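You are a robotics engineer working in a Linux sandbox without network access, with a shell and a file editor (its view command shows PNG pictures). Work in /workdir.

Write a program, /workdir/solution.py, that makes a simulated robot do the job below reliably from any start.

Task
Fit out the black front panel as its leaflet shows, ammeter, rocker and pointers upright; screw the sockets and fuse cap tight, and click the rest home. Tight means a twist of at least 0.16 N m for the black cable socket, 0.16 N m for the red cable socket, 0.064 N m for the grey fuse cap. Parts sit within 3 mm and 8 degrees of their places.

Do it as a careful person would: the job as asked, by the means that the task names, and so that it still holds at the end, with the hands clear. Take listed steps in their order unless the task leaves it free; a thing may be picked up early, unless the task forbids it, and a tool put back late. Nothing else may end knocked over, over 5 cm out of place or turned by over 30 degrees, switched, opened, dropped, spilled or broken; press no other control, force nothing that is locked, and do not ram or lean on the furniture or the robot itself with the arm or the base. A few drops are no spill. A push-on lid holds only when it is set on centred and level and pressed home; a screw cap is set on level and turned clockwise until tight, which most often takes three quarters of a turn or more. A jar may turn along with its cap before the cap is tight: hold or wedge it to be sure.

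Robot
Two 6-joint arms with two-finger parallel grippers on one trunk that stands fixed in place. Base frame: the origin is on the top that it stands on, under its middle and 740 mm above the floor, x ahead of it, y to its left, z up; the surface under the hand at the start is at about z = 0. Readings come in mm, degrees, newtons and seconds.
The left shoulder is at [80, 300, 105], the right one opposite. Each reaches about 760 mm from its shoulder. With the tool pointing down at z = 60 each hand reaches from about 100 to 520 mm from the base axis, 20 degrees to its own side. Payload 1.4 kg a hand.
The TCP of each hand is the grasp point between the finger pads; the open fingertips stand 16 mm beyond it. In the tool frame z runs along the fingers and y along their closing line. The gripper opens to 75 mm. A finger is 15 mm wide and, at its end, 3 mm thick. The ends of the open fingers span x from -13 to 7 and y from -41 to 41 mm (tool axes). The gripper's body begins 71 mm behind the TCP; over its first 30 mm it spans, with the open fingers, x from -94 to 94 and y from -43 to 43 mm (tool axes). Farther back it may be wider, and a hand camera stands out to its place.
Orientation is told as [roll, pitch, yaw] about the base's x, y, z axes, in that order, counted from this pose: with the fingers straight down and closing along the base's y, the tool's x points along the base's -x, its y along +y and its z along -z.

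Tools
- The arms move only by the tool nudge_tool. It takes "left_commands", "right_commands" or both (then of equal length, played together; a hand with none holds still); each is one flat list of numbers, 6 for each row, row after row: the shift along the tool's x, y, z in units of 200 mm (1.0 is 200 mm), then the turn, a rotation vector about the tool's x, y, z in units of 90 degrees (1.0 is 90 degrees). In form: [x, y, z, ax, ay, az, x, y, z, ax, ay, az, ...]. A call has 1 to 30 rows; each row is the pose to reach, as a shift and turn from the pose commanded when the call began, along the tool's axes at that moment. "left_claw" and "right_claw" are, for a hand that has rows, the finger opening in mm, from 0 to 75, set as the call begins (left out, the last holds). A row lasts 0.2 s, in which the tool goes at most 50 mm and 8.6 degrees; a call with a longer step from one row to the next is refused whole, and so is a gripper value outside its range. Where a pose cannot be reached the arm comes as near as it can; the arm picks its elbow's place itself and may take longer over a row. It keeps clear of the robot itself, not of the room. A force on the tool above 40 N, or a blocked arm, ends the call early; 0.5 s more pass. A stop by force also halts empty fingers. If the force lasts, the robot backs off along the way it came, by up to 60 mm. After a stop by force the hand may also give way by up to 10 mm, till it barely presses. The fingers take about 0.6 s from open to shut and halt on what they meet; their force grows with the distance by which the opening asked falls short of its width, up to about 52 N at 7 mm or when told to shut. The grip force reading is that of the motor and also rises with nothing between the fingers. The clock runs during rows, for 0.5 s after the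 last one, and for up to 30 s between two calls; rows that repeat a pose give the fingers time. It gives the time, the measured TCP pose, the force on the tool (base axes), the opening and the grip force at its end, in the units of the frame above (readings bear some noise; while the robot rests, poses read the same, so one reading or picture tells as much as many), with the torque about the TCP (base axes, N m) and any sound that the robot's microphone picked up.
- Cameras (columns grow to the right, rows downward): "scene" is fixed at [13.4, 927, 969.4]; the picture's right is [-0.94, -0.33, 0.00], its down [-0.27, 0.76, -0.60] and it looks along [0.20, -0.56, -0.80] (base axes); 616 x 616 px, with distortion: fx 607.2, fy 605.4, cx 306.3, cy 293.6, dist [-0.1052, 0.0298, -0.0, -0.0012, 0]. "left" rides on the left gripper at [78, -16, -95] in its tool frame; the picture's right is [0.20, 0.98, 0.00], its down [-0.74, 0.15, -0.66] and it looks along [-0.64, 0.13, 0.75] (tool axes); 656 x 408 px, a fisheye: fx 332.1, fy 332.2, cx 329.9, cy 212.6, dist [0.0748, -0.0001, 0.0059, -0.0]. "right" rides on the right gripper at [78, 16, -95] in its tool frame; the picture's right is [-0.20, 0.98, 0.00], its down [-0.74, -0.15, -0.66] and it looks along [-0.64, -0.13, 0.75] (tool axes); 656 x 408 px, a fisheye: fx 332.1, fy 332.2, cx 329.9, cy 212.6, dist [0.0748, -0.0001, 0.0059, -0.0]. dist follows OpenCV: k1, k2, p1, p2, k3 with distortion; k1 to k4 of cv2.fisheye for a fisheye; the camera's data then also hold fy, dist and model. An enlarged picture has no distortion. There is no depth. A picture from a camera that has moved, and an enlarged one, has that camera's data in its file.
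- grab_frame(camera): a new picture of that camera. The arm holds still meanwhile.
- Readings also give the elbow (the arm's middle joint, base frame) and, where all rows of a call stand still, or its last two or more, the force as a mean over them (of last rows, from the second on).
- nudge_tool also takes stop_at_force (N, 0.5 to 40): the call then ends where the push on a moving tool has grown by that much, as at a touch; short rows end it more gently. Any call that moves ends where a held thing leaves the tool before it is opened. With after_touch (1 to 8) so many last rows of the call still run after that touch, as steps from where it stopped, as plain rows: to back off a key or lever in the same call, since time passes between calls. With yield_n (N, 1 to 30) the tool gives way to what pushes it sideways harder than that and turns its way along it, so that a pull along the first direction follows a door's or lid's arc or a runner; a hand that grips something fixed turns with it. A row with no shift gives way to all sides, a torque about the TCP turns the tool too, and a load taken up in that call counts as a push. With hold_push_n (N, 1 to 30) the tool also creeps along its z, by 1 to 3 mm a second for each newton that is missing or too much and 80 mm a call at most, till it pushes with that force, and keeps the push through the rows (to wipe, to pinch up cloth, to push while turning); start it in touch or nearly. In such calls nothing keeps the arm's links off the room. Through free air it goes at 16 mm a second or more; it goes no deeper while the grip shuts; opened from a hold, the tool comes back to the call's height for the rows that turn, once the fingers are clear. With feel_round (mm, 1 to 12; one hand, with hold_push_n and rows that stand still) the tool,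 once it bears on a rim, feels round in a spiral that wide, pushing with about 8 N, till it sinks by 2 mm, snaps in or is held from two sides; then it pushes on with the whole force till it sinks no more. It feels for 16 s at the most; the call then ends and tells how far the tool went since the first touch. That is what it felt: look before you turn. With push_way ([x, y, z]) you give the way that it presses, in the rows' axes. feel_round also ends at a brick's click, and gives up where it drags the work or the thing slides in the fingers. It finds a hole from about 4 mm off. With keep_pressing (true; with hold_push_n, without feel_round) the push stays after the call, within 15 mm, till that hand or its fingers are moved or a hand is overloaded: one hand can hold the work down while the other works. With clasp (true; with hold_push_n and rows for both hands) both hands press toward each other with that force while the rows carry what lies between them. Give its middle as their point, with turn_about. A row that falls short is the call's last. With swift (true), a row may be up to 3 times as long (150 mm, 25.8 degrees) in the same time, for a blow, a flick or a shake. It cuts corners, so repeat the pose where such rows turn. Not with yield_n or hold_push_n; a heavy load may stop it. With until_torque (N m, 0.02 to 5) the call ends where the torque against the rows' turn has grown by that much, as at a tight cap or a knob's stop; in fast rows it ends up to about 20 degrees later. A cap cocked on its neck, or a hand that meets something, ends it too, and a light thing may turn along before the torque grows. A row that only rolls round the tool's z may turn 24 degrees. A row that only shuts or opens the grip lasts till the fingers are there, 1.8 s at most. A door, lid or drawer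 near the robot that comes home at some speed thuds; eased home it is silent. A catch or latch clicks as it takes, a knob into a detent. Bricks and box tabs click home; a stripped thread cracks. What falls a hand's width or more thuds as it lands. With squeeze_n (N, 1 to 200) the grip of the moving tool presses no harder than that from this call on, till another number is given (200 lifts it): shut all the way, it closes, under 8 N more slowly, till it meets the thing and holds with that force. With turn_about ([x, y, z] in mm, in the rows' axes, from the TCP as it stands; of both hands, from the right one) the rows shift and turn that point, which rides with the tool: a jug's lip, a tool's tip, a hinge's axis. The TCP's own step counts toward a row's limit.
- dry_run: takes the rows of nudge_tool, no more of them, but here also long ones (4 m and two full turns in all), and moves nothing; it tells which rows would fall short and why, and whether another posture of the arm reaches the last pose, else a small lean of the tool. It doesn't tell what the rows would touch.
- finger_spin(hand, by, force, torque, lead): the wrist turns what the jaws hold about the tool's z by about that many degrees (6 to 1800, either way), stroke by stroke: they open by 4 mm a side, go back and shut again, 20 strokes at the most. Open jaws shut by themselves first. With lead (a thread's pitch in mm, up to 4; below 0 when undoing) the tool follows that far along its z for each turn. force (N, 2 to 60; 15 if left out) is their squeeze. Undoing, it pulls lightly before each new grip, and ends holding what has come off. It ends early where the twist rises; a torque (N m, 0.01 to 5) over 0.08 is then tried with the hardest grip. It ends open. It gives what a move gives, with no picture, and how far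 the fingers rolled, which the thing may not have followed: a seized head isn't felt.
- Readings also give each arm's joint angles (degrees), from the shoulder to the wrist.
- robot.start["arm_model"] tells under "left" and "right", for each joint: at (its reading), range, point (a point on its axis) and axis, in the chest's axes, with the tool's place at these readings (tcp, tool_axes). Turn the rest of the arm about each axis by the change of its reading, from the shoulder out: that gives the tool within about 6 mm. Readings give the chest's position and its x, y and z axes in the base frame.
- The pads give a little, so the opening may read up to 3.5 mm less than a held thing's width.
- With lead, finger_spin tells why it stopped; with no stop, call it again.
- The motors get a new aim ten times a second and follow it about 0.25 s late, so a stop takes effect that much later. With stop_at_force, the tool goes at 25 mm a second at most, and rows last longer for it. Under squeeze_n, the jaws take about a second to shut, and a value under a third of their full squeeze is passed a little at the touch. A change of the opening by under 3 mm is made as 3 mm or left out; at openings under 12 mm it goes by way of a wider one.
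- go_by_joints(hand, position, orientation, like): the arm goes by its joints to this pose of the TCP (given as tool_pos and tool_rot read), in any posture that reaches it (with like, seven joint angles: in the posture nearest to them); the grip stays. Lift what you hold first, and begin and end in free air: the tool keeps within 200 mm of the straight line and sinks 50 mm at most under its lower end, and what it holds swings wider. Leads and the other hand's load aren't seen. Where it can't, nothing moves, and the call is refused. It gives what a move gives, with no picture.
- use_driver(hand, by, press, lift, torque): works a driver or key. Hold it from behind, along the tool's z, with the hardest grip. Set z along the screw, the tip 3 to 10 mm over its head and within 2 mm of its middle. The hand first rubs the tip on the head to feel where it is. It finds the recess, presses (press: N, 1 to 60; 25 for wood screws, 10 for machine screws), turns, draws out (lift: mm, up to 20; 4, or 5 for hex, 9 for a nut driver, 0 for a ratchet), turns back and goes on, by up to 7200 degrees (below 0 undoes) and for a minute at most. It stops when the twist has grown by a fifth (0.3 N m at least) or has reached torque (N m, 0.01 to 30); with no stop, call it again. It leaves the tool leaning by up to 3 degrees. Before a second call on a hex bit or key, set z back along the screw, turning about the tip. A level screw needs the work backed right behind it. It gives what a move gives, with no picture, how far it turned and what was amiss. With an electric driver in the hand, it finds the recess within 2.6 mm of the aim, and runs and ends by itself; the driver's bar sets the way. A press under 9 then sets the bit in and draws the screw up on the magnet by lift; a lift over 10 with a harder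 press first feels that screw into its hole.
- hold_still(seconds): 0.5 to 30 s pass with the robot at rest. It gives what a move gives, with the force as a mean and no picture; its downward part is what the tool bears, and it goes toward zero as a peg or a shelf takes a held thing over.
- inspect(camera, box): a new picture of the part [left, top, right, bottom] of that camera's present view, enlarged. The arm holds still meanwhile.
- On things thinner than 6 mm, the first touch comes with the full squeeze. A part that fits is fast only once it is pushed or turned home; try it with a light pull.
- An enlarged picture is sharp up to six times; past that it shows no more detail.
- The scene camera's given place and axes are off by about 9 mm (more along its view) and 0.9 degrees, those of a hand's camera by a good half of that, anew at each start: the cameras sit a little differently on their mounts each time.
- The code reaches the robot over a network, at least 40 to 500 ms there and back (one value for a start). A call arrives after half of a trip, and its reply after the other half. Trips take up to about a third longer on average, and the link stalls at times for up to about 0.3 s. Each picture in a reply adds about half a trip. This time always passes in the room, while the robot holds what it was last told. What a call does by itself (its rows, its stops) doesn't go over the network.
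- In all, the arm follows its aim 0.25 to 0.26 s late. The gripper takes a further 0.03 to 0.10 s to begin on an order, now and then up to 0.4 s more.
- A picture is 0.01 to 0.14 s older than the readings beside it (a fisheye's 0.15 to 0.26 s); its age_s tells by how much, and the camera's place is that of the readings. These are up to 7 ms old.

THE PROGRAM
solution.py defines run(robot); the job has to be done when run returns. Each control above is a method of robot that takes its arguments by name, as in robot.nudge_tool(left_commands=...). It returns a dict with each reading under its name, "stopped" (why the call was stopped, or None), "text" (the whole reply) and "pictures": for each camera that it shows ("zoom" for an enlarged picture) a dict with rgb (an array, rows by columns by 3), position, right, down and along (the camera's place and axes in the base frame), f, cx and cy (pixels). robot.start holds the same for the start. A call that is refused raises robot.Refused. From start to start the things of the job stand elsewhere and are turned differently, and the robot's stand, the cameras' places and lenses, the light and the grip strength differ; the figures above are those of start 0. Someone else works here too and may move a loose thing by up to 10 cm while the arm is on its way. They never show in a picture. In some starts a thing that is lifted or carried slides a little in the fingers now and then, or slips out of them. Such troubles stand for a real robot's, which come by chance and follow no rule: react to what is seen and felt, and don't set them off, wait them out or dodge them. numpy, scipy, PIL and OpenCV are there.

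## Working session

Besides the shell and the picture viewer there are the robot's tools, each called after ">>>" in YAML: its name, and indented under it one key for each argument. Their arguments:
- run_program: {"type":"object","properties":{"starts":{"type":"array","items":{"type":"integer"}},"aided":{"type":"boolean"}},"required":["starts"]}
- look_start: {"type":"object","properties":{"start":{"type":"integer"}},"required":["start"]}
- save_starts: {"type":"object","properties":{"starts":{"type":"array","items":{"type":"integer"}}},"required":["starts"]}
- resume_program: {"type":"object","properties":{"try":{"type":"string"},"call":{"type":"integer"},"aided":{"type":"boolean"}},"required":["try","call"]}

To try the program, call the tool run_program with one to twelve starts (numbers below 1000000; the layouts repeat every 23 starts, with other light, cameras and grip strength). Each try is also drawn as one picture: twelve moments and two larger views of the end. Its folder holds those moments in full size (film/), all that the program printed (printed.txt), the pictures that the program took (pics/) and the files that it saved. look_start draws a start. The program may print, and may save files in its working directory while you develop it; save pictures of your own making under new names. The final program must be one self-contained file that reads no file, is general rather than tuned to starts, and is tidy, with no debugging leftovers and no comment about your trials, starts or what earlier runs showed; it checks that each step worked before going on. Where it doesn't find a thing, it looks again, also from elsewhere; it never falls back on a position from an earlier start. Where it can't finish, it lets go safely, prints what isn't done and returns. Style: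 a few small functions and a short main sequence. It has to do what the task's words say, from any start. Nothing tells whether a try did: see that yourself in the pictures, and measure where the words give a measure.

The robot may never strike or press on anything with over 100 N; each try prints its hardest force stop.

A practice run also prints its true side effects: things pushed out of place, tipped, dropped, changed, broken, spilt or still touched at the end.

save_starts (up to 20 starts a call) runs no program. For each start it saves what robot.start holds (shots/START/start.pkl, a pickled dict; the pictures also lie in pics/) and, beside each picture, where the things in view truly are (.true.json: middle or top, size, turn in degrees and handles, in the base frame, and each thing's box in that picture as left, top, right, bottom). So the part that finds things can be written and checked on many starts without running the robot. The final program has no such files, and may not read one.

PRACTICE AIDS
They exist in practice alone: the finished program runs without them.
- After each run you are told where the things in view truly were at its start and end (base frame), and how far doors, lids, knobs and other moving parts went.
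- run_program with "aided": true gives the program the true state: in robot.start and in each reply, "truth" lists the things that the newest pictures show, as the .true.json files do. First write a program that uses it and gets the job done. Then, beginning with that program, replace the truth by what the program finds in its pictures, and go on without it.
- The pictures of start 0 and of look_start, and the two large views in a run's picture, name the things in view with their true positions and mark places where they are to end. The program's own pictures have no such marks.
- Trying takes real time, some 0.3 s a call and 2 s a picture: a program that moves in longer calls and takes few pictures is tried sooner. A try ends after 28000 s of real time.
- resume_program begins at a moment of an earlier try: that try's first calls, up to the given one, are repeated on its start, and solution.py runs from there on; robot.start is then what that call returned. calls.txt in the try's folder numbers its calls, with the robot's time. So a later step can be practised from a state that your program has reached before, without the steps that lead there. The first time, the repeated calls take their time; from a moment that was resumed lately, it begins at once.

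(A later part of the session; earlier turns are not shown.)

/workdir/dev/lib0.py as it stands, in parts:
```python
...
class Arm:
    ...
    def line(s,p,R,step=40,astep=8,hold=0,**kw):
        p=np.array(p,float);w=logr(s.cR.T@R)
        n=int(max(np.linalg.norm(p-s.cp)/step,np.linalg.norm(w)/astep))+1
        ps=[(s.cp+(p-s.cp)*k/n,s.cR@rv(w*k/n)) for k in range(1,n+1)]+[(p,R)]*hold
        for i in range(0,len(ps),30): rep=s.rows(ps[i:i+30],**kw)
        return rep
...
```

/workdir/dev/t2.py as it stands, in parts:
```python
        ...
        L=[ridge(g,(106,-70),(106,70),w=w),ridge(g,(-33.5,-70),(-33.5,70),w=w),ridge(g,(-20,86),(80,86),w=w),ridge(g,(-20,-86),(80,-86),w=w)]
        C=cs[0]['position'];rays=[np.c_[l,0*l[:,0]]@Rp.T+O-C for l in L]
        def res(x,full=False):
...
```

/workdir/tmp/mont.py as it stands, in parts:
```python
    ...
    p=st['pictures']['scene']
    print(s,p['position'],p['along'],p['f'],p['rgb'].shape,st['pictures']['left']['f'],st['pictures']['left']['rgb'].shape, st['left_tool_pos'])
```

```bash
cd /workdir; cat > dev/geo.py <<'E'
import cv2
import numpy as np
from numpy.linalg import inv, norm
from scipy.ndimage import gaussian_filter1d
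from scipy.optimize import least_squares
from scipy.spatial import ConvexHull
from scipy.spatial.transform import Rotation

# ---------------------------------------------------------------- poses (4x4, mm, degrees)


def shift(x=0.0, y=0.0, z=0.0):
    T = np.eye(4)
    T[:3, 3] = x, y, z
    return T


def turn(x=0.0, y=0.0, z=0.0):
    T = np.eye(4)
    T[:3, :3] = cv2.Rodrigues(np.radians([float(x), y, z]))[0]
    return T


def motion(v):
    return shift(*v[:3]) @ turn(*v[3:])


def six(T):
    """The shift and rotation vector of a pose; the inverse of motion()."""
    return np.r_[T[:3, 3], Rotation.from_matrix(T[:3, :3]).as_rotvec(degrees=True)]


def apply(T, points):
    return np.asarray(points, float) @ T[:3, :3].T + T[:3, 3]


def heading(v):
    return np.degrees(np.arctan2(v[1], v[0]))


def wrap(angle):
    return (angle + 180) % 360 - 180


E
cat > dev/vis.py <<'E'
# ---------------------------------------------------------------- shapes


def circle(diameter, z, x=0.0, y=0.0, n=32):
    a = np.linspace(0, 2 * np.pi, n, endpoint=False)
    return np.c_[x + diameter / 2 * np.cos(a), y + diameter / 2 * np.sin(a), np.full(n, z)]


def oblong(length, width, z, x=0.0, y=0.0):
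    return np.array([[x + i * length / 2, y + j * width / 2, z]
                     for i, j in ((1, 1), (-1, 1), (-1, -1), (1, -1))])


def lathe(*rings):
    return np.vstack([circle(*ring) for ring in rings])


def block(length, width, low, high, x=0.0, y=0.0):
    return np.vstack([oblong(length, width, z, x, y) for z in (low, high)])


def trace(a, b, step):
    """Points along the line from a to b, each with the line's direction."""
    n = max(1, round(norm(b - a) / step))
    points = a + np.outer((np.arange(n) + 0.5) / n, b - a)
    return np.c_[points, np.tile((b - a) / norm(b - a), (n, 1))]


class Shape:
    """Coloured convex solids, with outlines and white strokes drawn on faces that look up."""

    def __init__(self, solids, outlines=(), strokes=(), step=1.5):
        self.corners = np.vstack([points for _, points in solids])
        self.colours = [colour for colour, _ in solids]
        self.planes, edges = [], []
        for _, points in solids:
            hull = ConvexHull(points)
            self.planes.append(np.unique(hull.equations.round(4), axis=0))
            normal = hull.equations[:, :3]
            for face, k in np.ndindex(*hull.neighbors.shape):
                other = hull.neighbors[face, k]
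                bend = normal[face] @ normal[other]
                if other > face and bend < 0.9999:
                    ends = points[np.delete(hull.simplices[face], k)]
                    edges += [[*s, *normal[face], *normal[other], bend < 0.85, 0]
                              for s in trace(*ends, step)]
        sides = [(a, b, 0) for loop in outlines for a, b in zip(loop, np.roll(loop, 1, 0))]
        for a, b, white in sides + [(a, b, 1) for a, b in np.array(strokes, float)]:
            edges += [[*s, 0, 0, 1, 0, 0, 1, 1, white] for s in trace(a, b, step)]
        self.edges = np.array(edges)

    def hits(self, eye, points, margin=0.0):
        """For each solid, the share of the way from eye to each point at which it is met."""
        found = []
        for planes in self.planes:
            rate = (points - eye) @ planes[:, :3].T + 1e-12
            share = -(planes[:, :3] @ eye + planes[:, 3] - margin) / rate
            enter = np.where(rate < 0, share, 0).max(1)
            found.append(np.where(enter < np.where(rate > 0, share, 9).min(1), enter, np.inf))
        return np.array(found)

    def seen_edges(self, eye):
        e = self.edges
        one, other = (((eye - e[:, :3]) * e[:, k:k + 3]).sum(1) > 0 for k in (6, 9))
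        e = e[(one != other) | (one & (e[:, 12] > 0))]
        return e[self.hits(eye, e[:, :3], -0.05).min(0) > 1]


# ---------------------------------------------------------------- pictures


def to_pixels(lens, points):
    """Where points, given in the camera's own axes, appear in its picture."""
    side = norm(points[..., :2], axis=-1, keepdims=True) + 1e-9
    if "dist" in lens:
        angle = np.arctan2(side, points[..., 2:])
        radius = angle * np.polyval([*lens["dist"][3::-1], 1], angle ** 2)
    else:
        radius = side / np.maximum(points[..., 2:], 1e-3)
    focal = lens["f"], lens.get("fy", lens["f"])
    return points[..., :2] / side * radius * focal + (lens["cx"], lens["cy"])


class View:
    """A picture, the pose of its camera and the (shape, pose) pairs that block its sight."""

    def __init__(self, picture, camera, screens=()):
        self.lens, self.camera, self.screens = picture, camera, list(screens)
        self.rgb = cv2.GaussianBlur(picture["rgb"].astype(np.float32), (0, 0), 0.7)

    def pixels(self, points):
        return to_pixels(self.lens, apply(inv(self.camera), points))

    def sample(self, pixels, image=None):
        maps = pixels.astype(np.float32)
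        return cv2.remap(self.rgb if image is None else image, maps[..., 0], maps[..., 1],
                         cv2.INTER_LINEAR, borderMode=cv2.BORDER_REPLICATE)

    def shows(self, points):
        u = self.pixels(points)
        seen = ((u > 3) & (u < np.array(self.rgb.shape[1::-1]) - 4)).all(1)
        for shape, pose in self.screens:
            back = inv(pose)
            seen &= shape.hits(apply(back, self.camera[:3, 3]), apply(back, points), 1.5).min(0) > 1
        return seen

    def edges(self, shape, pose):
        """Visible edge points of a shape, their pixels, normals and which are white strokes."""
        e = shape.seen_edges((inv(pose) @ self.camera)[:3, 3])
        e = e[self.shows(apply(pose, e[:, :3]))]
        u = self.pixels(apply(pose, e[:, :3]))
        along = self.pixels(apply(pose, e[:, :3] + 0.1 * e[:, 3:6])) - u
        across = along[:, ::-1] * (1, -1) / (norm(along, axis=1, keepdims=True) + 1e-9)
        return e[:, :3], u, across, e[:, 13] > 0

    def scale(self, pose):
        """Pixels to the millimetre at a pose."""
        return self.lens["f"] / norm(pose[:3, 3] - self.camera[:3, 3])


def match_edges(view, shape, pose, reach):
    """Looks across each visible edge, up to reach mm, for where the picture has it."""
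    points, u, across, white = view.edges(shape, pose)
    if len(points) < 8:
        return None
    scale = view.scale(pose)
    span = max(reach * scale, 2.0)
    steps = np.arange(-int(2 * span) - 8, int(2 * span) + 9) / 2
    profile = np.sqrt(view.sample(u[:, None] + steps[:, None] * across[:, None]) + 10)
    blur = 2 * max(0.8, span / 10)
    strength = norm(gaussian_filter1d(profile, blur, 1, order=1), axis=2) * blur
    blur = 2 * max(0.8, 0.6 * scale)
    ridge = -gaussian_filter1d(profile.min(2), blur, 1, order=2) * blur ** 2 * 4
    strength[white] = np.maximum(ridge[white], 0)
    left, peak, right = strength[:, :-2], strength[:, 1:-1], strength[:, 2:]
    steps = steps[1:-1]
    peaks = peak * ((peak >= left) & (peak > right) & (abs(steps) <= span))
    best = np.arange(len(u)), (np.sqrt(peaks) * np.exp(-(steps / span) ** 2)).argmax(1)
    bulge = (right - left)[best] / np.maximum(2 * peak - left - right, 1e-6)[best]
    offset = steps[best[1]] + np.clip(bulge, -1, 1) / 4
    weight = peaks[best] ** 2 / (peaks[best] ** 2 + 0.25 ** 2)
    return points, across, (u * across).sum(1) + offset, weight, max(span / 4, 0.5)


def fit(views, shape, start, slack, reaches=(4, 2.5, 1.5, 0.8, 0.5)):
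    """Lays a shape onto the pictures' edges, near start (slack: six spreads in its own axes).

    Returns its pose and the share of its visible edges that the pictures bear out."""
    x, support, probes = np.zeros(6), 0.0, np.eye(6) * 0.01
    for reach in reaches:
        matches = [(view, match_edges(view, shape, start @ motion(x), reach)) for view in views]
        matches = [(view, *match) for view, match in matches if match]
        if not matches:
            return start, 0.0

        def misfit(v):
            pose = start @ motion(v)
            return np.concatenate([((view.pixels(apply(pose, p)) * n).sum(1) - aim) / spread
                                   for view, p, n, aim, _, spread in matches])

        weight = np.concatenate([match[4] for match in matches])
        error = misfit(x)
        slope = np.array([misfit(x + probe) - error for probe in probes]).T / 0.01
        prior, change = np.diag(10 / np.square(slack)), np.zeros(6)
        for _ in range(6):
            trust = weight / (1 + (error + slope @ change) ** 2)
            change = -np.linalg.solve((slope.T * trust) @ slope + prior,
                                      (slope.T * trust) @ error + prior @ x)
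        x += change
        support = np.mean(weight * (abs(error + slope @ change) < 2))
    return start @ motion(x), support


E
cat > dev/models.py <<'E'
def panel_shape():
    dots = [(-2 + r * np.cos(a), y + r * np.sin(a)) for y, r in ((54, 22), (-4, 18))
            for a in np.radians(np.arange(-120, 121, 24))] + [(-103, 60), (-103, -60)]
    strokes = [((x - i, y - j, 0), (x + i, y + j, 0)) for x, y in dots
               for i, j in ((0.1, 0), (0, 0.1))]
    strokes += [((x, -82, 0), (x, 82, 0)) for x in (108.7, -34.8)]
    strokes += [((-28, y, 0), (102, y, 0)) for y in (88.8, -88.8)]
    outlines = [circle(20.3, 0, 72, y, 16) for y in (-22, -64)]
    return Shape([("dark", block(230, 190, -20, 0))], outlines, strokes, step=4)
PANEL=panel_shape()
def finger(side):
    return np.array([[x,side*y,z] for x,y,z in [(-5,0,16),(7,0,16),(-5,3,16),(7,3,16),(-45,1,-33),(10,1,-33),(-45,11,-33),(10,11,-33)]],float)
def finger_root(side):
    return np.array([[x,side*y,z] for x,y,z in [(-45,1,-33),(10,1,-33),(-45,11,-33),(10,11,-33),(-94,0,-60),(-94,25,-60),(-94,0,-80),(-94,27,-80),(11,0,-80),(11,27,-80)]],float)
FINGERS={s:Shape([('dark',finger(s)),('dark',finger_root(s))]) for s in (1,-1)}
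E
cat > dev/u2.py <<'E'
import pickle,json,glob,sys,time
for f in ('geo','vis','models'): exec(open(f'/workdir/dev/{f}.py').read())
np.set_printoptions(precision=2,suppress=True,linewidth=170)
def campose(c):
    T=np.eye(4);T[:3,:3]=Rotation.from_matrix(np.array([c['right'],c['down'],c['along']]).T).as_matrix();T[:3,3]=c['position'];return T
def toolpose(r):
    T=shift(*r['left_tool_pos']);T[:3,:3]=Rotation.from_euler('xyz',r['left_tool_rot'],degrees=True).as_matrix()@np.diag([-1.,1,-1]);return T
def load(f):
    c=json.load(open(f[:-4]+'.json'))
    c={k:(np.array(v) if isinstance(v,list) else v) for k,v in c.items()}
    c['rgb']=cv2.imread(f)[...,::-1].copy();return c
def save(f,im): cv2.imwrite(f,np.ascontiguousarray(im[...,::-1]))
def draw(view,items,s=2,box=None,im=None):
    im=view.lens['rgb'] if im is None else im;o=np.zeros(2)
    if box is not None: im=im[max(box[1],0):box[3],max(box[0],0):box[2]];o=np.maximum(box[:2],0)
    im=cv2.resize(im,None,fx=s,fy=s,interpolation=cv2.INTER_CUBIC)
    for sh,T in items:
        for u in view.edges(sh,T)[1]: cv2.circle(im,tuple(np.round(((u-o+.5)*s-.5)*16).astype(int)),12,(255,0,255),-1,cv2.LINE_AA,4)
    return im
def tile(ims,cols):
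    H=max(i.shape[0] for i in ims);W=max(i.shape[1] for i in ims);o=[]
    for i in ims:
        c=np.zeros((H,W,3),np.uint8);c[:i.shape[0],:i.shape[1]]=i;o.append(c)
    while len(o)%cols:o.append(o[0]*0)
    return np.vstack([np.hstack(o[k:k+cols]) for k in range(0,len(o),cols)])
E
cat > dev/t3.py <<'E'
exec(open('/workdir/dev/u2.py').read())
for run,C in [('010_start0',[335,450,36]),('010_start6',[378,376,36]),('010_start29',[378,376,36])]:
    recs=pickle.load(open(f'runs/{run}/recs.pkl','rb'));out=[];ims=[]
    last=None
    for tag,r,c in recs:
        T=toolpose(r);cam=campose(c);w=r['left_width']
        v=View(c,cam,[(FINGERS[s],T@shift(0,s*w/2,0)) for s in (1,-1)])
        cands=[]
        starts=[shift(*C)@shift(dx,dy,0) for dx in (-24,-12,0,12,24) for dy in (-24,-12,0,12,24)] if tag in('pose','start','step0') else [last]
        for s in starts:
            P,q=fit([v],PANEL,s,[30,30,20,6,6,6],(10,7,4,2,1));cands.append((q,P))
        q,P=max(cands,key=lambda x:x[0]);P,q=fit([v],PANEL,P,[30,30,20,6,6,6],(2,1,.5,.5));last=P
        if tag!='step':print(tag,round(q,2),six(P),len(v.edges(PANEL,P)[0]))
        out.append((tag,r,inv(P)@cam,q,cam))
        if len(ims)<5 and tag=='pose': ims.append(draw(v,[(PANEL,P)],1))
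    pickle.dump(out,open(f'tmp/pnp_{run}.pkl','wb'))
    save(f'tmp/a_{run}.png',tile(ims[:4],2))
E
time python3 dev/t3.py | awk 'NR<=32 || NR%4==0'
```

```text
start 0.5 [342.41 443.35  46.94  -0.06   4.45   0.74] 320
pose 0.36 [326.06 470.35  33.93   4.66  -1.88  -1.52] 440
pose 0.59 [340.44 433.24  44.64  -1.58   0.39  -2.62] 319
pose 0.44 [357.61 459.12  26.95  -0.77  -0.4   -1.88] 339
pose 0.44 [354.09 461.74  40.83   2.22   0.16   0.25] 469
pose 0.35 [348.59 455.76  41.86   1.87  -0.6    0.01] 385
pose 0.51 [339.98 435.5   43.99  -0.24  -0.91  -2.26] 453
pose 0.48 [334.78 452.3   44.57   0.04   1.23  -0.97] 441
pose 0.58 [342.15 447.86  43.25  -1.48   0.56  -1.14] 312
pose 0.41 [355.33 476.19  34.85   2.2   -0.15   0.02] 264
pose 0.46 [348.95 458.15  48.77  -0.33  -0.49  -1.66] 404
pose 0.56 [331.54 462.3   44.84   0.39  -0.7   -1.4 ] 363
pose 0.47 [358.15 435.23  28.37  -0.52  -3.35  -2.33] 443
pose 0.45 [359.33 469.92  42.6    1.58   2.05  -0.79] 451
pose 0.39 [365.68 475.47  34.14   1.     0.52  -0.28] 374
pose 0.4 [333.6  419.28  49.9   -0.35   3.45  -2.  ] 262
pose 0.5 [333.95 460.66  45.57   1.46   1.29  -1.1 ] 477
pose 0.44 [347.59 454.59  34.48  -3.17  -2.66  -3.22] 445
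pose 0.47 [343.75 455.99  47.11  -0.77  -0.97  -1.28] 425
pose 0.59 [331.41 439.13  44.09   0.85  -0.25  -1.53] 277
pose 0.59 [334.05 458.14  51.05   0.44   0.36  -2.37] 267
pose 0.54 [331.33 456.27  48.28  -1.8    1.3   -1.15] 265
pose 0.57 [337.45 447.84  46.11  -3.59  -1.67  -3.03] 322
pose 0.86 [318.95 438.17  47.38  -2.16   0.14  -1.29] 323
pose 0.51 [338.48 451.15  40.5    1.17   0.62  -0.34] 351
pose 0.36 [316.57 438.58  40.43   1.74  -4.91  -1.2 ] 410
pose 0.37 [334.65 453.05  45.79  -4.52   2.49  -0.42] 461
step0 0.58 [345.   446.01  45.74  -1.66  -0.34  -1.12] 274
claw 0.88 [334.91 441.6   52.42  -1.88  -1.1   -1.49] 275
claw 0.85 [334.9  441.49  52.4   -1.82  -1.12  -1.49] 301
claw 0.87 [334.9  441.59  52.38  -1.87  -1.12  -1.5 ] 319
claw 0.89 [334.94 441.46  52.33  -1.84  -1.08  -1.5 ] 272
pose 0.35 [378.02 357.25  52.27   0.8    3.38   1.11] 271
pose 0.39 [391.92 383.03  26.13  12.86  -7.96  -0.16] 469
pose 0.36 [377.01 384.6   42.52   0.39   1.65  -0.25] 236
pose 0.39 [408.05 378.37  32.65  -4.49   0.03  -2.89] 427
pose 0.33 [381.81 343.72  45.6   -1.13   6.65  -0.33] 258
pose 0.6 [385.95 398.5   38.21   0.65  -3.37   0.31] 317
step0 0.44 [385.63 403.85  47.35  -3.54   1.99  -0.67] 282
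claw 0.91 [385.84 403.58  49.85  -1.62  -3.42   0.35] 273
pose 0.29 [379.3  351.25  54.16   0.69   5.24   1.27] 264
pose 0.37 [370.54 375.72  27.69  11.52  -1.94   0.74] 446
pose 0.33 [374.21 363.21  45.42  -0.06   6.33   0.1 ] 227
pose 0.43 [405.18 366.89  26.22  -3.03  -0.78  -1.91] 427
pose 0.26 [367.72 356.24  28.82  -1.89  -0.77   0.27] 275
pose 0.38 [402.71 388.12  39.05  -2.78   1.49  -0.78] 322
step0 0.41 [386.99 390.62  38.3   -2.86  -1.83   0.13] 281
claw 0.33 [386.26 400.78  40.05 -11.23  -3.78  -2.86] 281
real	0m41.335s
user	0m40.951s
sys	0m0.297s
```

View /workdir/tmp/a_010_start0.png

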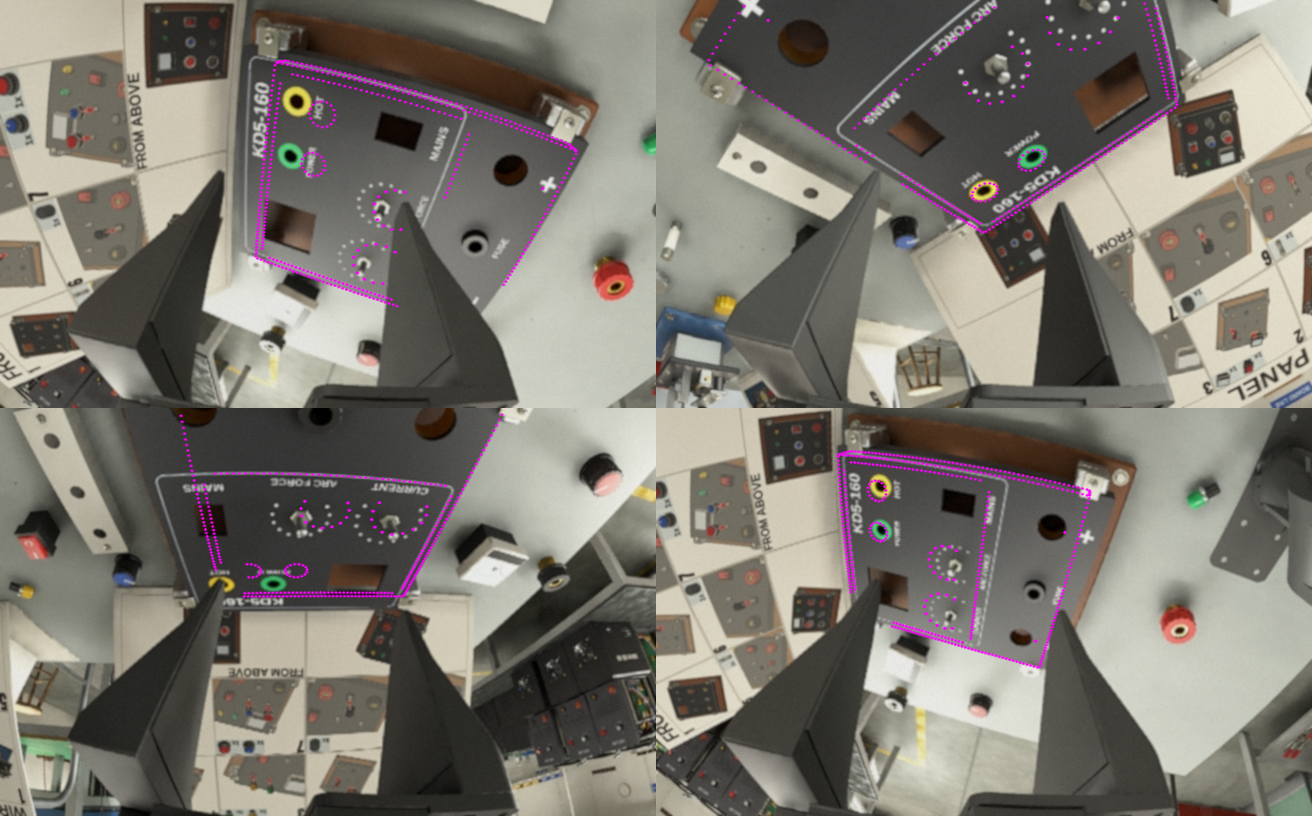

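```bash
cd /workdir; python3 - <<'E'
s=open('dev/vis.py').read()
old=s[s.index("    blur = 2 * max(0.8, 0.6 * scale)"):s.index("    left, peak, right")]
new='''    line = gaussian_filter1d(profile.min(2), 2 * max(0.6, 0.4 * scale), 1)
    line -= grey_opening(line, size=(1, int(2 * max(6, 3.5 * scale)) | 1))
    strength[white] = line[white] / 2
'''
s=s.replace(old,new).replace("np.arange(-int(2 * span) - 8, int(2 * span) + 9) / 2","np.arange(-int(2 * span + 3 * scale) - 8, int(2 * span + 3 * scale) + 9) / 2")
s=s.replace('''def fit(views''','''def align(view, shape, start, slack, tries=1500):
    """The pose near start whose white strokes best cover the picture's, by a narrowing search."""
    rng, size = np.random.default_rng(0), view.scale(start)
    grey = np.sqrt(view.rgb.min(2) + 10)
    ground = cv2.morphologyEx(grey, cv2.MORPH_OPEN, np.ones((int(max(6, 4 * size)) | 1,) * 2))
    marks = (grey - ground > 1) & (ground < 0.85 * np.percentile(grey, 95))
    gap = cv2.distanceTransform((~marks).astype(np.uint8), cv2.DIST_L2, 3) / size
    eye = (inv(start) @ view.camera)[:3, 3]
    for width in (1, 0.5, 0.3, 0.2, 0.12, 0.07, 0.04):
        points, u, _, white = view.edges(shape, start)
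        if white.sum() < 8:
            break
        slopes = np.array([view.pixels(apply(start @ motion(probe), points[white])) - u[white]
                           for probe in np.eye(6) * 0.01]) / 0.01
        moves = rng.normal(size=(tries, 6)) * slack * width
        moves[0] = 0
        far = view.sample(u[white] + np.tensordot(moves, slopes, 1), gap)
        start = start @ motion(moves[np.minimum(far, 1 + 5 * width).mean(1).argmin()])
    return start


def fit(views''')
open('dev/vis.py','w').write(s)
s=open('dev/geo.py').read().replace("import gaussian_filter1d","import gaussian_filter1d, grey_opening");open('dev/geo.py','w').write(s)
s=open('dev/t3.py').read()
a=s.index("        starts=");b=s.index("        q,P=max")
s=s[:a]+'''        starts=[shift(C[0]+dx,C[1]+dy,46) for dx,dy in ((0,0),(15,15),(-15,15),(15,-15),(-15,-15))] if tag in('pose','start','step0') else [last]
        for s in starts:
            if len(starts)>1: s=align(v,PANEL,s,np.array([15,15,6,2.5,2.5,2]))
            P,q=fit([v],PANEL,s,[30,30,20,6,6,6],(3,2,1.5,1));cands.append((q,P))
'''+s[b:]
s=s.replace("len(v.edges(PANEL,P)[0]))","len(v.edges(PANEL,P)[0]),np.array([c[0] for c in cands]))")
open('dev/t3.py','w').write(s)
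E
time python3 dev/t3.py | awk 'NR<=12 || NR%4==0'
```

```text
start 0.72 [336.3  442.79  45.68  -1.97  -0.03  -1.22] 309 [0.72 0.72 0.72 0.72 0.72]
pose 0.69 [336.3  455.73  55.62  -0.73  -1.68  -1.59] 437 [0.7  0.7  0.7  0.39 0.7 ]
pose 0.81 [330.57 437.06  50.2   -1.28  -0.42  -2.24] 308 [0.81 0.81 0.81 0.81 0.81]
pose 0.74 [336.03 440.42  55.28  -0.98  -1.09  -2.07] 326 [0.53 0.53 0.74 0.74 0.53]
pose 0.73 [339.29 451.08  56.11  -0.63  -1.52  -1.65] 453 [0.73 0.54 0.73 0.73 0.73]
pose 0.69 [339.4  446.01  63.12  -0.32  -2.67  -1.02] 372 [0.69 0.69 0.69 0.69 0.69]
pose 0.66 [334.1  433.56  54.23  -0.28  -0.99  -2.3 ] 450 [0.48 0.47 0.66 0.47 0.47]
pose 0.64 [334.6  447.15  49.4   -1.64   0.35  -1.47] 443 [0.32 0.35 0.64 0.64 0.64]
pose 0.85 [333.24 443.78  49.78  -1.89  -0.28  -1.54] 281 [0.85 0.85 0.85 0.85 0.85]
pose 0.82 [332.76 457.9   57.49  -0.25  -1.92  -1.63] 226 [0.82 0.82 0.82 0.82 0.82]
pose 0.72 [338.05 448.98  56.75  -0.76  -0.91  -2.17] 388 [0.72 0.52 0.72 0.72 0.72]
pose 0.79 [333.74 457.54  53.6   -0.43  -1.97  -1.48] 376 [0.79 0.79 0.79 0.79 0.79]
pose 0.79 [334.41 453.31  56.76  -0.62  -0.75  -1.91] 301 [0.8  0.8  0.79 0.51 0.51]
pose 0.88 [331.16 439.13  48.8   -2.17  -0.34  -1.44] 276 [0.88 0.88 0.88 0.88 0.88]
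pose 0.84 [318.96 438.17  47.38  -2.17   0.14  -1.3 ] 323 [0.84 0.84 0.84 0.84 0.84]
step0 0.83 [334.66 442.29  52.24  -1.84  -1.05  -1.29] 273 [0.83 0.83 0.83 0.83 0.83]
claw 0.86 [334.94 441.45  52.34  -1.83  -1.08  -1.5 ] 273 [0.86]
pose 0.88 [377.74 419.16  52.03   0.82  -3.61   1.05] 361 [0.55 0.88 0.88 0.39 0.55]
pose 0.75 [385.64 405.51  58.74  -1.39  -3.56  -0.15] 453 [0.49 0.57 0.5  0.58 0.75]
pose 0.9 [378.05 416.09  55.85   0.05  -3.97  -0.15] 256 [0.55 0.9  0.89 0.31 0.9 ]
pose 0.72 [390.86 397.73  65.37  -0.73  -3.5   -0.53] 423 [0.72 0.53 0.51 0.72 0.23]
pose 0.8 [380.73 407.99  59.15  -1.09  -3.47  -0.23] 431 [0.8  0.8  0.8  0.46 0.8 ]
pose 0.88 [384.88 397.17  44.85  -2.23  -2.92   0.35] 312 [0.88 0.88 0.88 0.88 0.88]
step0 0.86 [386.02 403.43  49.69  -1.54  -3.4    0.28] 273 [0.86 0.86 0.86 0.54 0.86]
claw 0.87 [385.84 403.58  49.84  -1.61  -3.41   0.36] 273 [0.87]
pose 0.86 [376.93 416.07  65.92   0.38  -3.22   1.18] 363 [0.5  0.86 0.86 0.28 0.34]
pose 0.58 [384.99 398.31  66.56  -0.92  -1.98   0.66] 448 [0.51 0.59 0.5  0.4  0.46]
pose 0.58 [375.93 409.21  64.37   1.42  -2.58  -0.2 ] 238 [0.27 0.41 0.58 0.25 0.22]
pose 0.54 [377.57 398.58  73.63   0.12  -1.18   0.36] 432 [0.4  0.54 0.34 0.42 0.35]
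pose 0.82 [380.49 396.56  67.9   -1.5   -3.18   0.21] 404 [0.44 0.5  0.49 0.82 0.82]
pose 0.87 [375.68 394.71  56.22  -1.9   -2.9    0.73] 295 [0.87 0.86 0.87 0.87 0.87]
step0 0.86 [377.88 398.53  60.96  -1.3   -3.2    0.68] 273 [0.86 0.86 0.86 0.49 0.5 ]
claw 0.87 [377.45 399.13  61.03  -1.37  -3.2    0.85] 272 [0.87]
real	0m28.380s
user	0m52.254s
sys	0m1.798s
```

```bash
cd /workdir; cat > dev/t4.py <<'E'
exec(open('/workdir/dev/u2.py').read())
LINKS=[((60,300,105),(0,0,-1),0),((20,0,0),(0,1,0),0),((0,0,264),(0,1,0),90),((245,0,60),(0,1,0),0),((74,0,0),(0,0,1),90),((0,0,0),(-1,0,0),0)]
TOOL=shift(166.3,0,-44)@turn(0,90,0)
MASS=[(0,(0,0,0)),(1.3,(0,0,132)),(.9,(122,0,54)),(.46,(55,0,54)),(.35,(35,0,0)),(.55,(75,0,0))]
def frames(q,dl=None):
    T=np.eye(4);F=[]
    for k,((o,a,z),x) in enumerate(zip(LINKS,q)):
        T=T@shift(*o)
        if dl is not None: T=T@motion(dl[k])
        T=T@turn(*(np.array(a)*(x-z)));F.append(T)
    return F
def grav(q):
    F=frames(q);c=[apply(T,p) for T,(m,p) in zip(F,MASS)]
    return np.array([sum((F[j][:3,:3]@LINKS[j][1])@np.cross(c[k]-F[j][:3,3],[0,0,-9.81e-3*MASS[k][0]]) for k in range(j,6)) for j in range(6)])
def ikq(r):
    q=np.delete(r['left_joint angles'],2);return q
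if __name__=='__main__':
  for run in ['010_start0','010_start6','010_start29']:
    D=pickle.load(open(f'tmp/pnp_{run}.pkl','rb'));recs=pickle.load(open(f'runs/{run}/recs.pkl','rb'))
    Q=np.array([ikq(d[1]) for d in D]);G=np.array([grav(q) for q in Q])
    M0=inv(toolpose(D[0][1]))@D[0][4]
    def pred(x,i):
        q=Q[i]+x[:6]+x[6:12]*G[i];return frames(q)[-1]@TOOL@M0@motion(x[12:18])
    def pan(x): return motion(x[18:24])
    sig=np.r_[[3]*6,[.01,1,1,2,5,5],[5]*3,[.7]*3,1e3,1e3,1e3,.5,.5,10]
    x=np.zeros(24);x[18:21]=[350,420,45]
    use=[i for i,d in enumerate(D) if d[0] in('pose','step0','start') and d[3]>.62]
    for rnd in range(2):
        def res(x): return np.r_[np.concatenate([six(inv(D[i][2])@inv(pan(x))@pred(x,i))/[.5,.5,.5,.15,.15,.15] for i in use]),x/sig]
        f=least_squares(res,x,loss='soft_l1');x=f.x
        if rnd==0:
            for i,(tag,r,c) in enumerate(recs):
                if tag in('pose','step0','start'):
                    T=toolpose(r);cam=campose(c);v=View(c,cam,[(FINGERS[s],T@shift(0,s*37.5,0)) for s in (1,-1)])
                    P0=cam@inv(pred(x,i))@pan(x);P=align(v,PANEL,P0,np.array([3,3,3,1,1,1]));P,q=fit([v],PANEL,P,[30,30,20,6,6,6],(2,1.5,1,.5,.5))
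                    D[i]=(tag,r,inv(P)@cam,q,cam)
            use=[i for i,d in enumerate(D) if d[0] in('pose','step0','start') and d[3]>.55]
    pickle.dump(D,open(f'tmp/pnp_{run}.pkl','wb'))
    print(run,len(use),'off',x[:6],'sag',x[6:12],'\n cam',x[12:18],'panel',x[18:])
    R=np.array([six(inv(D[i][2])@inv(pan(x))@pred(x,i)) for i in use]);print(' rms',R.std(0),'max',abs(R).max(0))
    Rt=np.array([(inv(pan(x))@pred(x,i)@inv(M0))[:3,3]-(D[i][2]@inv(M0))[:3,3] for i in range(len(D))]);print(' tcp rms',Rt[use].std(0),'max',abs(Rt[use]).max(0))
    if run=='010_start0': print(np.c_[Rt,[(D[i][2]@inv(M0))[:3,3] for i in range(len(D))],[d[1]['left_tool_pos'] for d in D]][27:])
  print(G.min(0),G.max(0))
E
time python3 dev/t4.py
```

```text
010_start0 25 off [ 0.07 -0.35 -0.45  0.14  2.51  1.85] sag [0.   0.01 0.08 0.39 0.23 0.  ] 
 cam [ 6.85 -5.6  -2.76  0.26  0.33 -0.06] panel [322.98 455.58  52.67   0.67   0.02   0.65]
 rms [0.44 0.44 0.41 0.09 0.13 0.14] max [1.4  1.13 0.82 0.18 0.25 0.29]
 tcp rms [0.3  0.57 0.27] max [0.77 1.02 0.58]
[[ -0.53   0.15  -0.36  -9.99   5.43  60.46 324.3  450.1  112.2 ]
 [ -0.15   0.34   0.31  -9.97   5.44  59.67 324.3  449.8  111.4 ]
 [ -0.08  -0.19   0.18  -9.35   5.71  59.2  325.   449.8  110.7 ]
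 [ -0.11  -0.22   0.18  -9.31   5.74  59.2  325.   449.9  110.8 ]
 [ -0.51  -0.34   0.1   -7.69   6.43  58.85 326.4  450.6  110.7 ]
 [ -0.16  -0.23  -0.01  -7.66   6.5   58.88 326.7  450.6  110.6 ]
 [ -0.17  -0.24  -0.01  -7.65   6.5   58.89 326.6  450.8  110.7 ]
 [ -0.37   0.24   0.03  -7.73   6.48  58.84 326.4  451.   110.6 ]
 [ -0.34   0.24   0.05  -7.75   6.47  58.82 326.4  451.   110.6 ]
 [ -0.67   0.7    0.39  -8.87   5.98  57.45 325.3  450.8  109.3 ]
 [ -0.35   0.25  -0.08  -8.91   5.98  57.43 325.3  450.7  109.2 ]
 [ -0.6    0.21  -0.09  -8.93   6.56  57.44 325.   451.4  109.1 ]
 [ -0.56   0.14  -0.1   -9.24   7.17  57.45 324.6  451.9  109.2 ]
 [ -0.79   0.44  -0.14  -9.56   7.85  57.48 324.6  452.6  108.9 ]
 [ -0.5   -0.03  -0.13  -9.56   7.87  57.48 324.7  452.5  108.9 ]
 [ -0.49  -0.02  -0.16  -9.57   7.86  57.5  324.9  452.1  108.9 ]
 [ -0.49  -0.06  -0.17  -9.58   7.9   57.51 324.9  452.1  108.9 ]
 [ -0.04  -0.37   0.15  -9.76   7.77  57.68 324.6  452.   109.3 ]
 [ -0.08  -0.93   0.14  -9.85   7.6   57.82 324.8  451.1  109.6 ]
 [ -0.11  -0.73   0.13  -9.82   7.4   57.84 324.7  451.   109.6 ]
 [ -0.12  -0.81   0.12  -9.82   7.48  57.84 324.7  450.9  109.6 ]
 [ -0.11  -0.66   0.09  -9.82   7.33  57.87 324.7  450.9  109.6 ]
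 [  0.16  -0.55   0.34 -10.09   7.22  57.62 324.5  450.6  109.4 ]]
010_start6 25 off [ 0.07 -0.19  0.05  3.09  2.41  0.4 ] sag [-0.    0.05  0.03  0.71  0.57  0.  ] 
 cam [-1.59 -6.27 -4.12  0.06 -0.01  0.07] panel [359.42 406.04  50.5    0.04   0.61   0.66]
 rms [0.49 0.41 0.3  0.07 0.11 0.12] max [1.18 0.9  0.63 0.19 0.26 0.23]
 tcp rms [0.29 0.63 0.23] max [0.55 1.32 0.53]
010_start29 25 off [ 0.06 -0.33 -0.24  3.4   2.44 -0.13] sag [0.   0.05 0.04 0.58 0.42 0.  ] 
 cam [ 1.98 -6.77  9.93 -0.16 -0.15 -0.23] panel [359.46 406.17  52.35   0.07   0.52   0.62]
 rms [0.51 0.46 0.34 0.08 0.12 0.13] max [1.58 1.22 0.78 0.15 0.3  0.26]
 tcp rms [0.29 0.66 0.32] max [0.55 1.47 0.62]
[ 0.    1.03  4.55  0.02 -0.2  -0.  ] [0.   8.16 5.42 0.89 0.26 0.  ]
real	0m15.597s
user	0m20.469s
sys	0m0.423s
```

```bash
cd /workdir; cat > dev/kin.py <<'E'
# ---------------------------------------------------------------- the left arm's kinematics

FOOT = np.array([60.0, 300.0, 105.0])
# Each joint: its offset from the joint before, its axis, its reading in the straight posture.
JOINTS = [(FOOT, (0, 0, -1), 0), ((20, 0, 0), (0, 1, 0), 0), ((0, 0, 264), (0, 1, 0), 90),
          ((245, 0, 60), (0, 1, 0), 0), ((74, 0, 0), (0, 0, 1), 90), ((0, 0, 0), (-1, 0, 0), 0)]
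LOWEST, HIGHEST = np.array([-148, -88, 2, -88, 2, -118]), np.array([173, 118, 175, 88, 178, 118])
TOOL = shift(166.3, 0, -44) @ turn(y=90)
DOWN = turn(y=180)


def links(q):
    frames, T = [], np.eye(4)
    for (offset, axis, straight), angle in zip(JOINTS, q):
        T = T @ shift(*offset) @ turn(*np.multiply(axis, angle - straight))
        frames.append(T)
    return frames


def tool_at(q):
    return links(q)[-1] @ TOOL


def joints_for(T):
    """The joint angles for a tool pose (elbow up); NaN where it is out of reach."""
    wrist = (T @ inv(TOOL))[:3, 3] - FOOT
    swing = heading(wrist)
    wrist, z = apply(turn(z=-swing), [wrist, T[:3, 2]])
    pitch = np.radians(90 + wrap(heading((z[0], -z[2])) - 90))
    out, up = wrist[0] - 20 - 74 * np.cos(pitch), wrist[2] + 74 * np.sin(pitch)
    span = np.hypot(out, up)
    cosine = (span ** 2 + 264 ** 2 - 245 ** 2 - 60 ** 2) / (2 * span * 264)
    if abs(cosine) > 1:
        return np.full(6, np.nan)
    lean = np.arctan2(out, up) - np.arccos(cosine)
    fore = np.arctan2(264 * np.cos(lean) - up, out - 264 * np.sin(lean)) + np.arctan2(60, 245)
    q = np.r_[-swing, np.degrees([lean, fore - lean + np.pi / 2, pitch - fore, np.arccos(-z[1])]), 0]
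    q[5] = -heading((inv(tool_at(q)) @ T)[:3, 0])
    return q


def slack_of(q):
    """Degrees to the nearest joint limit."""
    return np.nan_to_num(np.minimum(q - LOWEST, HIGHEST - q).min(), nan=-90)


def loads(q):
    """The torque of gravity on each joint, in N m."""
    frames = links(q)
    masses = [(mass, apply(T, centre)) for T, mass, centre in zip(
        frames, (0, 1.3, 0.9, 0.46, 0.35, 0.55),
        ((0, 0, 0), (0, 0, 132), (122, 0, 54), (55, 0, 54), (35, 0, 0), (75, 0, 0)))]
    torques = []
    for k, (T, (_, axis, _)) in enumerate(zip(frames, JOINTS)):
        lever = sum(mass * (centre - T[:3, 3]) for mass, centre in masses[k:])
        axis = T[:3, :3] @ axis
        torques.append(0.00981 * (axis[1] * lever[0] - axis[0] * lever[1]))
    return np.array(torques)


def downward(position, yaw, tilt=0.0):
    """A tool pose with the fingers down; tilt leans them away from the camera's side."""
    return shift(*position) @ turn(z=yaw) @ turn(y=-tilt) @ DOWN


def read_tool(reply):
    T = shift(*reply["left_tool_pos"])
    T[:3, :3] = Rotation.from_euler("xyz", reply["left_tool_rot"], degrees=True).as_matrix()
    return T @ DOWN


def read_camera(picture):
    T = shift(*picture["position"])
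    axes = np.array([picture["right"], picture["down"], picture["along"]], float).T
    T[:3, :3] = Rotation.from_matrix(axes).as_matrix()
    return T


E
cat > dev/e5.py <<'E'
np.set_printoptions(precision=1,suppress=True,linewidth=170)
def rows(frm,poses): return [float(x) for T in poses for x in six(inv(frm)@T)/[200,200,200,90,90,90]]
def extra(r): return ' / '.join(l for l in r['text'].split('\n') if not l.startswith(('left_','right_','chest','clock')))
def run(robot):
    import pickle
    T=read_tool(robot.start);recs=[];log=open('log.txt','w')
    for r,yaw,tilt in [(r,y,t) for r in (80,100,130,160) for y,t in ((0,0),(30,0),(60,0),(90,0),(120,0),(-30,0),(-60,0),(-90,0),(-120,0),(0,-20),(0,-35))]:
        G=downward((60+r,300,20),yaw,tilt)
        d=robot.dry_run(left_commands=rows(T,[shift(0,0,100)@G,G]))
        print(r,yaw,tilt,joints_for(G),d['text'].replace('\n',' / '),file=log)
    print({k:v for k,v in d.items()})
    r=robot.go_by_joints(hand='left',position=[330,130,150],orientation=[0,0,-60]);print(extra(r))
    for w in (75,40,12,0):
        r=robot.nudge_tool(left_commands=[0]*24,left_claw=w)
        for box in ([200,60,440,300],[130,20,530,420]):
            c=robot.inspect(camera='left',box=box)['pictures']['zoom'];recs.append(({k:v for k,v in r.items() if k!='pictures'},c))
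    pickle.dump(recs,open('recs.pkl','wb'))
E
cat dev/geo.py dev/kin.py dev/e5.py > solution.py; python3 -c "
exec(open('solution.py').read())
for q in ([0.3, 25.2, 75.6, 80.0, 89.7, 0.4],[30,10,100,40,120,50],[30,-10,150,60,50,-100]): print(joints_for(tool_at(q)),loads(q))"
```

```text
[ 0.3 25.2 75.6 80.  89.7  0.4] [0.  7.9 4.7 0.2 0.  0. ]
[ 30.  10. 100.  40. 120.  50.] [ 0.   6.7  5.4  0.9 -0.2  0. ]
[  30.  -10.  150.   60.   50. -100.] [ 0.   2.2  3.6 -0.2  0.3  0. ]
```

>>> run_program:
  starts: [0]
  aided: true

```text
start 0: the program crashed; ended at 14 s after 48 calls; force stops 0; side effects: none; picture: runs/011_start0/film.png
truly, at the start (base frame, mm): panel fuse middle [250.0, 160.0, 19.0], turned 104.0 degrees; ammeter middle [388.0, 633.0, 18.0], turned -103.0 degrees; mains rocker middle [363.0, 223.0, 17.0], turned -92.0 degrees; green lamp lens middle [132.0, 339.0, 8.0], turned 52.0 degrees; yellow lamp lens middle [454.0, 132.0, 8.0], turned 40.0 degrees; black cable socket middle [409.0, 738.0, 17.0], turned -79.0 degrees; red cable socket middle [100.0, 463.0, 17.0], turned 90.0 degrees; grey fuse cap middle [166.0, 605.0, 10.0], turned -132.0 degrees; red pointer knob middle [278.0, 700.0, 11.0], turned -130.0 degrees; blue pointer knob middle [426.0, 283.0, 11.0], turned -34.0 degrees; red scrap tray middle [300.0, -340.0, 15.0], turned -90.0 degrees; red guard knob middle [220.0, -235.0, 9.0], turned 180.0 degrees; panel leaflet middle [568.0, 458.0, 133.0], turned -93.0 degrees; drive leaflet middle [579.0, -125.0, 133.0], turned -90.0 degrees; worn drive roller middle [410.0, 45.0, 6.0], turned -90.0 degrees; yellow roller knob middle [340.0, 45.0, 9.0], turned 180.0 degrees
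truly, at the end (base frame, mm): panel fuse middle [250.0, 160.0, 19.0], turned 104.0 degrees; ammeter middle [388.0, 633.0, 18.0], turned -103.0 degrees; mains rocker middle [363.0, 223.0, 17.0], turned -92.0 degrees; green lamp lens middle [132.0, 339.0, 8.0], turned 52.0 degrees; yellow lamp lens middle [454.0, 132.0, 8.0], turned 40.0 degrees; black cable socket middle [409.0, 738.0, 17.0], turned -79.0 degrees; red cable socket middle [100.0, 463.0, 17.0], turned 90.0 degrees; grey fuse cap middle [166.0, 605.0, 10.0], turned -132.0 degrees; red pointer knob middle [278.0, 700.0, 11.0], turned -130.0 degrees; blue pointer knob middle [426.0, 283.0, 11.0], turned -34.0 degrees; red scrap tray middle [300.0, -340.0, 15.0], turned -90.0 degrees; yellow roller knob middle [340.0, 45.0, 9.0], turned 180.0 degrees; worn drive roller middle [410.0, 45.0, 6.0], turned -90.0 degrees; new drive roller middle [250.0, 45.0, 6.0], turned -65.0 degrees; red guard knob middle [220.0, -235.0, 9.0], turned 180.0 degrees; drive leaflet middle [579.0, -125.0, 133.0], turned -90.0 degrees
ize': [16.0, 16.0, 30.0], 'yaw': 52.0, 'tilt': 95, 'foot_top_z': [-1.0, 17.0]}, {'name': 'yellow lamp lens', 'centre': [454.0, 132.0, 8.0], 'size': [16.0, 16.0, 30.0], 'yaw': 40.0, 'tilt': 95, 'foot_top_z': [-1.0, 17.0]}, {'name': 'black cable socket', 'centre': [409.0, 738.0, 17.0], 'size': [36.0, 36.0, 33.0], 'yaw': -79.0, 'tilt': 0, 'foot_top_z': [0.0, 33.0]}, {'name': 'red cable socket', 'centre': [100.0, 463.0, 17.0], 'size': [36.0, 36.0, 33.0], 'yaw': 90.0, 'tilt': 0, 'foot_top_z': [0.0, 33.0]}, {'name': 'grey fuse cap', 'centre': [166.0, 605.0, 10.0], 'size': [22.0, 22.0, 20.0], 'yaw': -132.0, 'tilt': 0, 'foot_top_z': [0.0, 21.0]}, {'name': 'red pointer knob', 'centre': [278.0, 700.0, 11.0],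 'size': [36.0, 36.0, 21.0], 'yaw': -130.0, 'tilt': 0, 'foot_top_z': [0.0, 21.0]}, {'name': 'blue pointer knob', 'centre': [426.0, 283.0, 11.0], 'size': [28.0, 28.0, 21.0], 'yaw': -34.0, 'tilt': 0, 'foot_top_z': [0.0, 21.0]}, {'name': 'red scrap tray', 'centre': [300.0, -340.0, 15.0], 'size': [100.0, 120.0, 30.0], 'yaw': -90.0, 'tilt': 0, 'foot_top_z': [0.0, 30.0]}, {'name': 'red guard knob', 'centre': [220.0, -235.0, 9.0], 'size': [27.0, 27.0, 17.0], 'yaw': 180.0, 'tilt': 0, 'foot_top_z': [0.0, 17.0]}, {'name': 'panel leaflet', 'centre': [568.0, 458.0, 133.0], 'size': [420.0, 193.0, 265.0], 'yaw': -93.0, 'tilt': 0, 'foot_top_z': [0.0, 265.0]}, {'name': 'drive leaflet', 'centre': [579.0, -125.0, 133.0], 'size': [420.0, 193.0, 265.0], 'yaw': -90.0, 'tilt': 0, 'foot_top_z': [0.0, 265.0]}, {'name': 'worn drive roller', 'centre': [410.0, 45.0, 6.0], 'size': [40.0, 40.0, 12.0], 'yaw': -90.0, 'tilt': 0, 'foot_top_z': [0.0, 12.0]}, {'name': 'yellow roller knob', 'centre': [340.0, 45.0, 9.0], 'size': [27.0, 27.0, 17.0], 'yaw': 180.0, 'tilt': 0, 'foot_top_z': [0.0, 17.0]}], 'pictures': {}}

Traceback (most recent call last):
  File "solution.py", line 138, in run
    c=robot.inspect(camera='left',box=box)['pictures']['zoom'];recs.append(({k:v for k,v in r.items() if k!='pictures'},c))
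      ~~~~~~~~~~~~~^^^^^^^^^^^^^^^^^^^^^^^
Refused: 420 is not a number from 0 to 408
```

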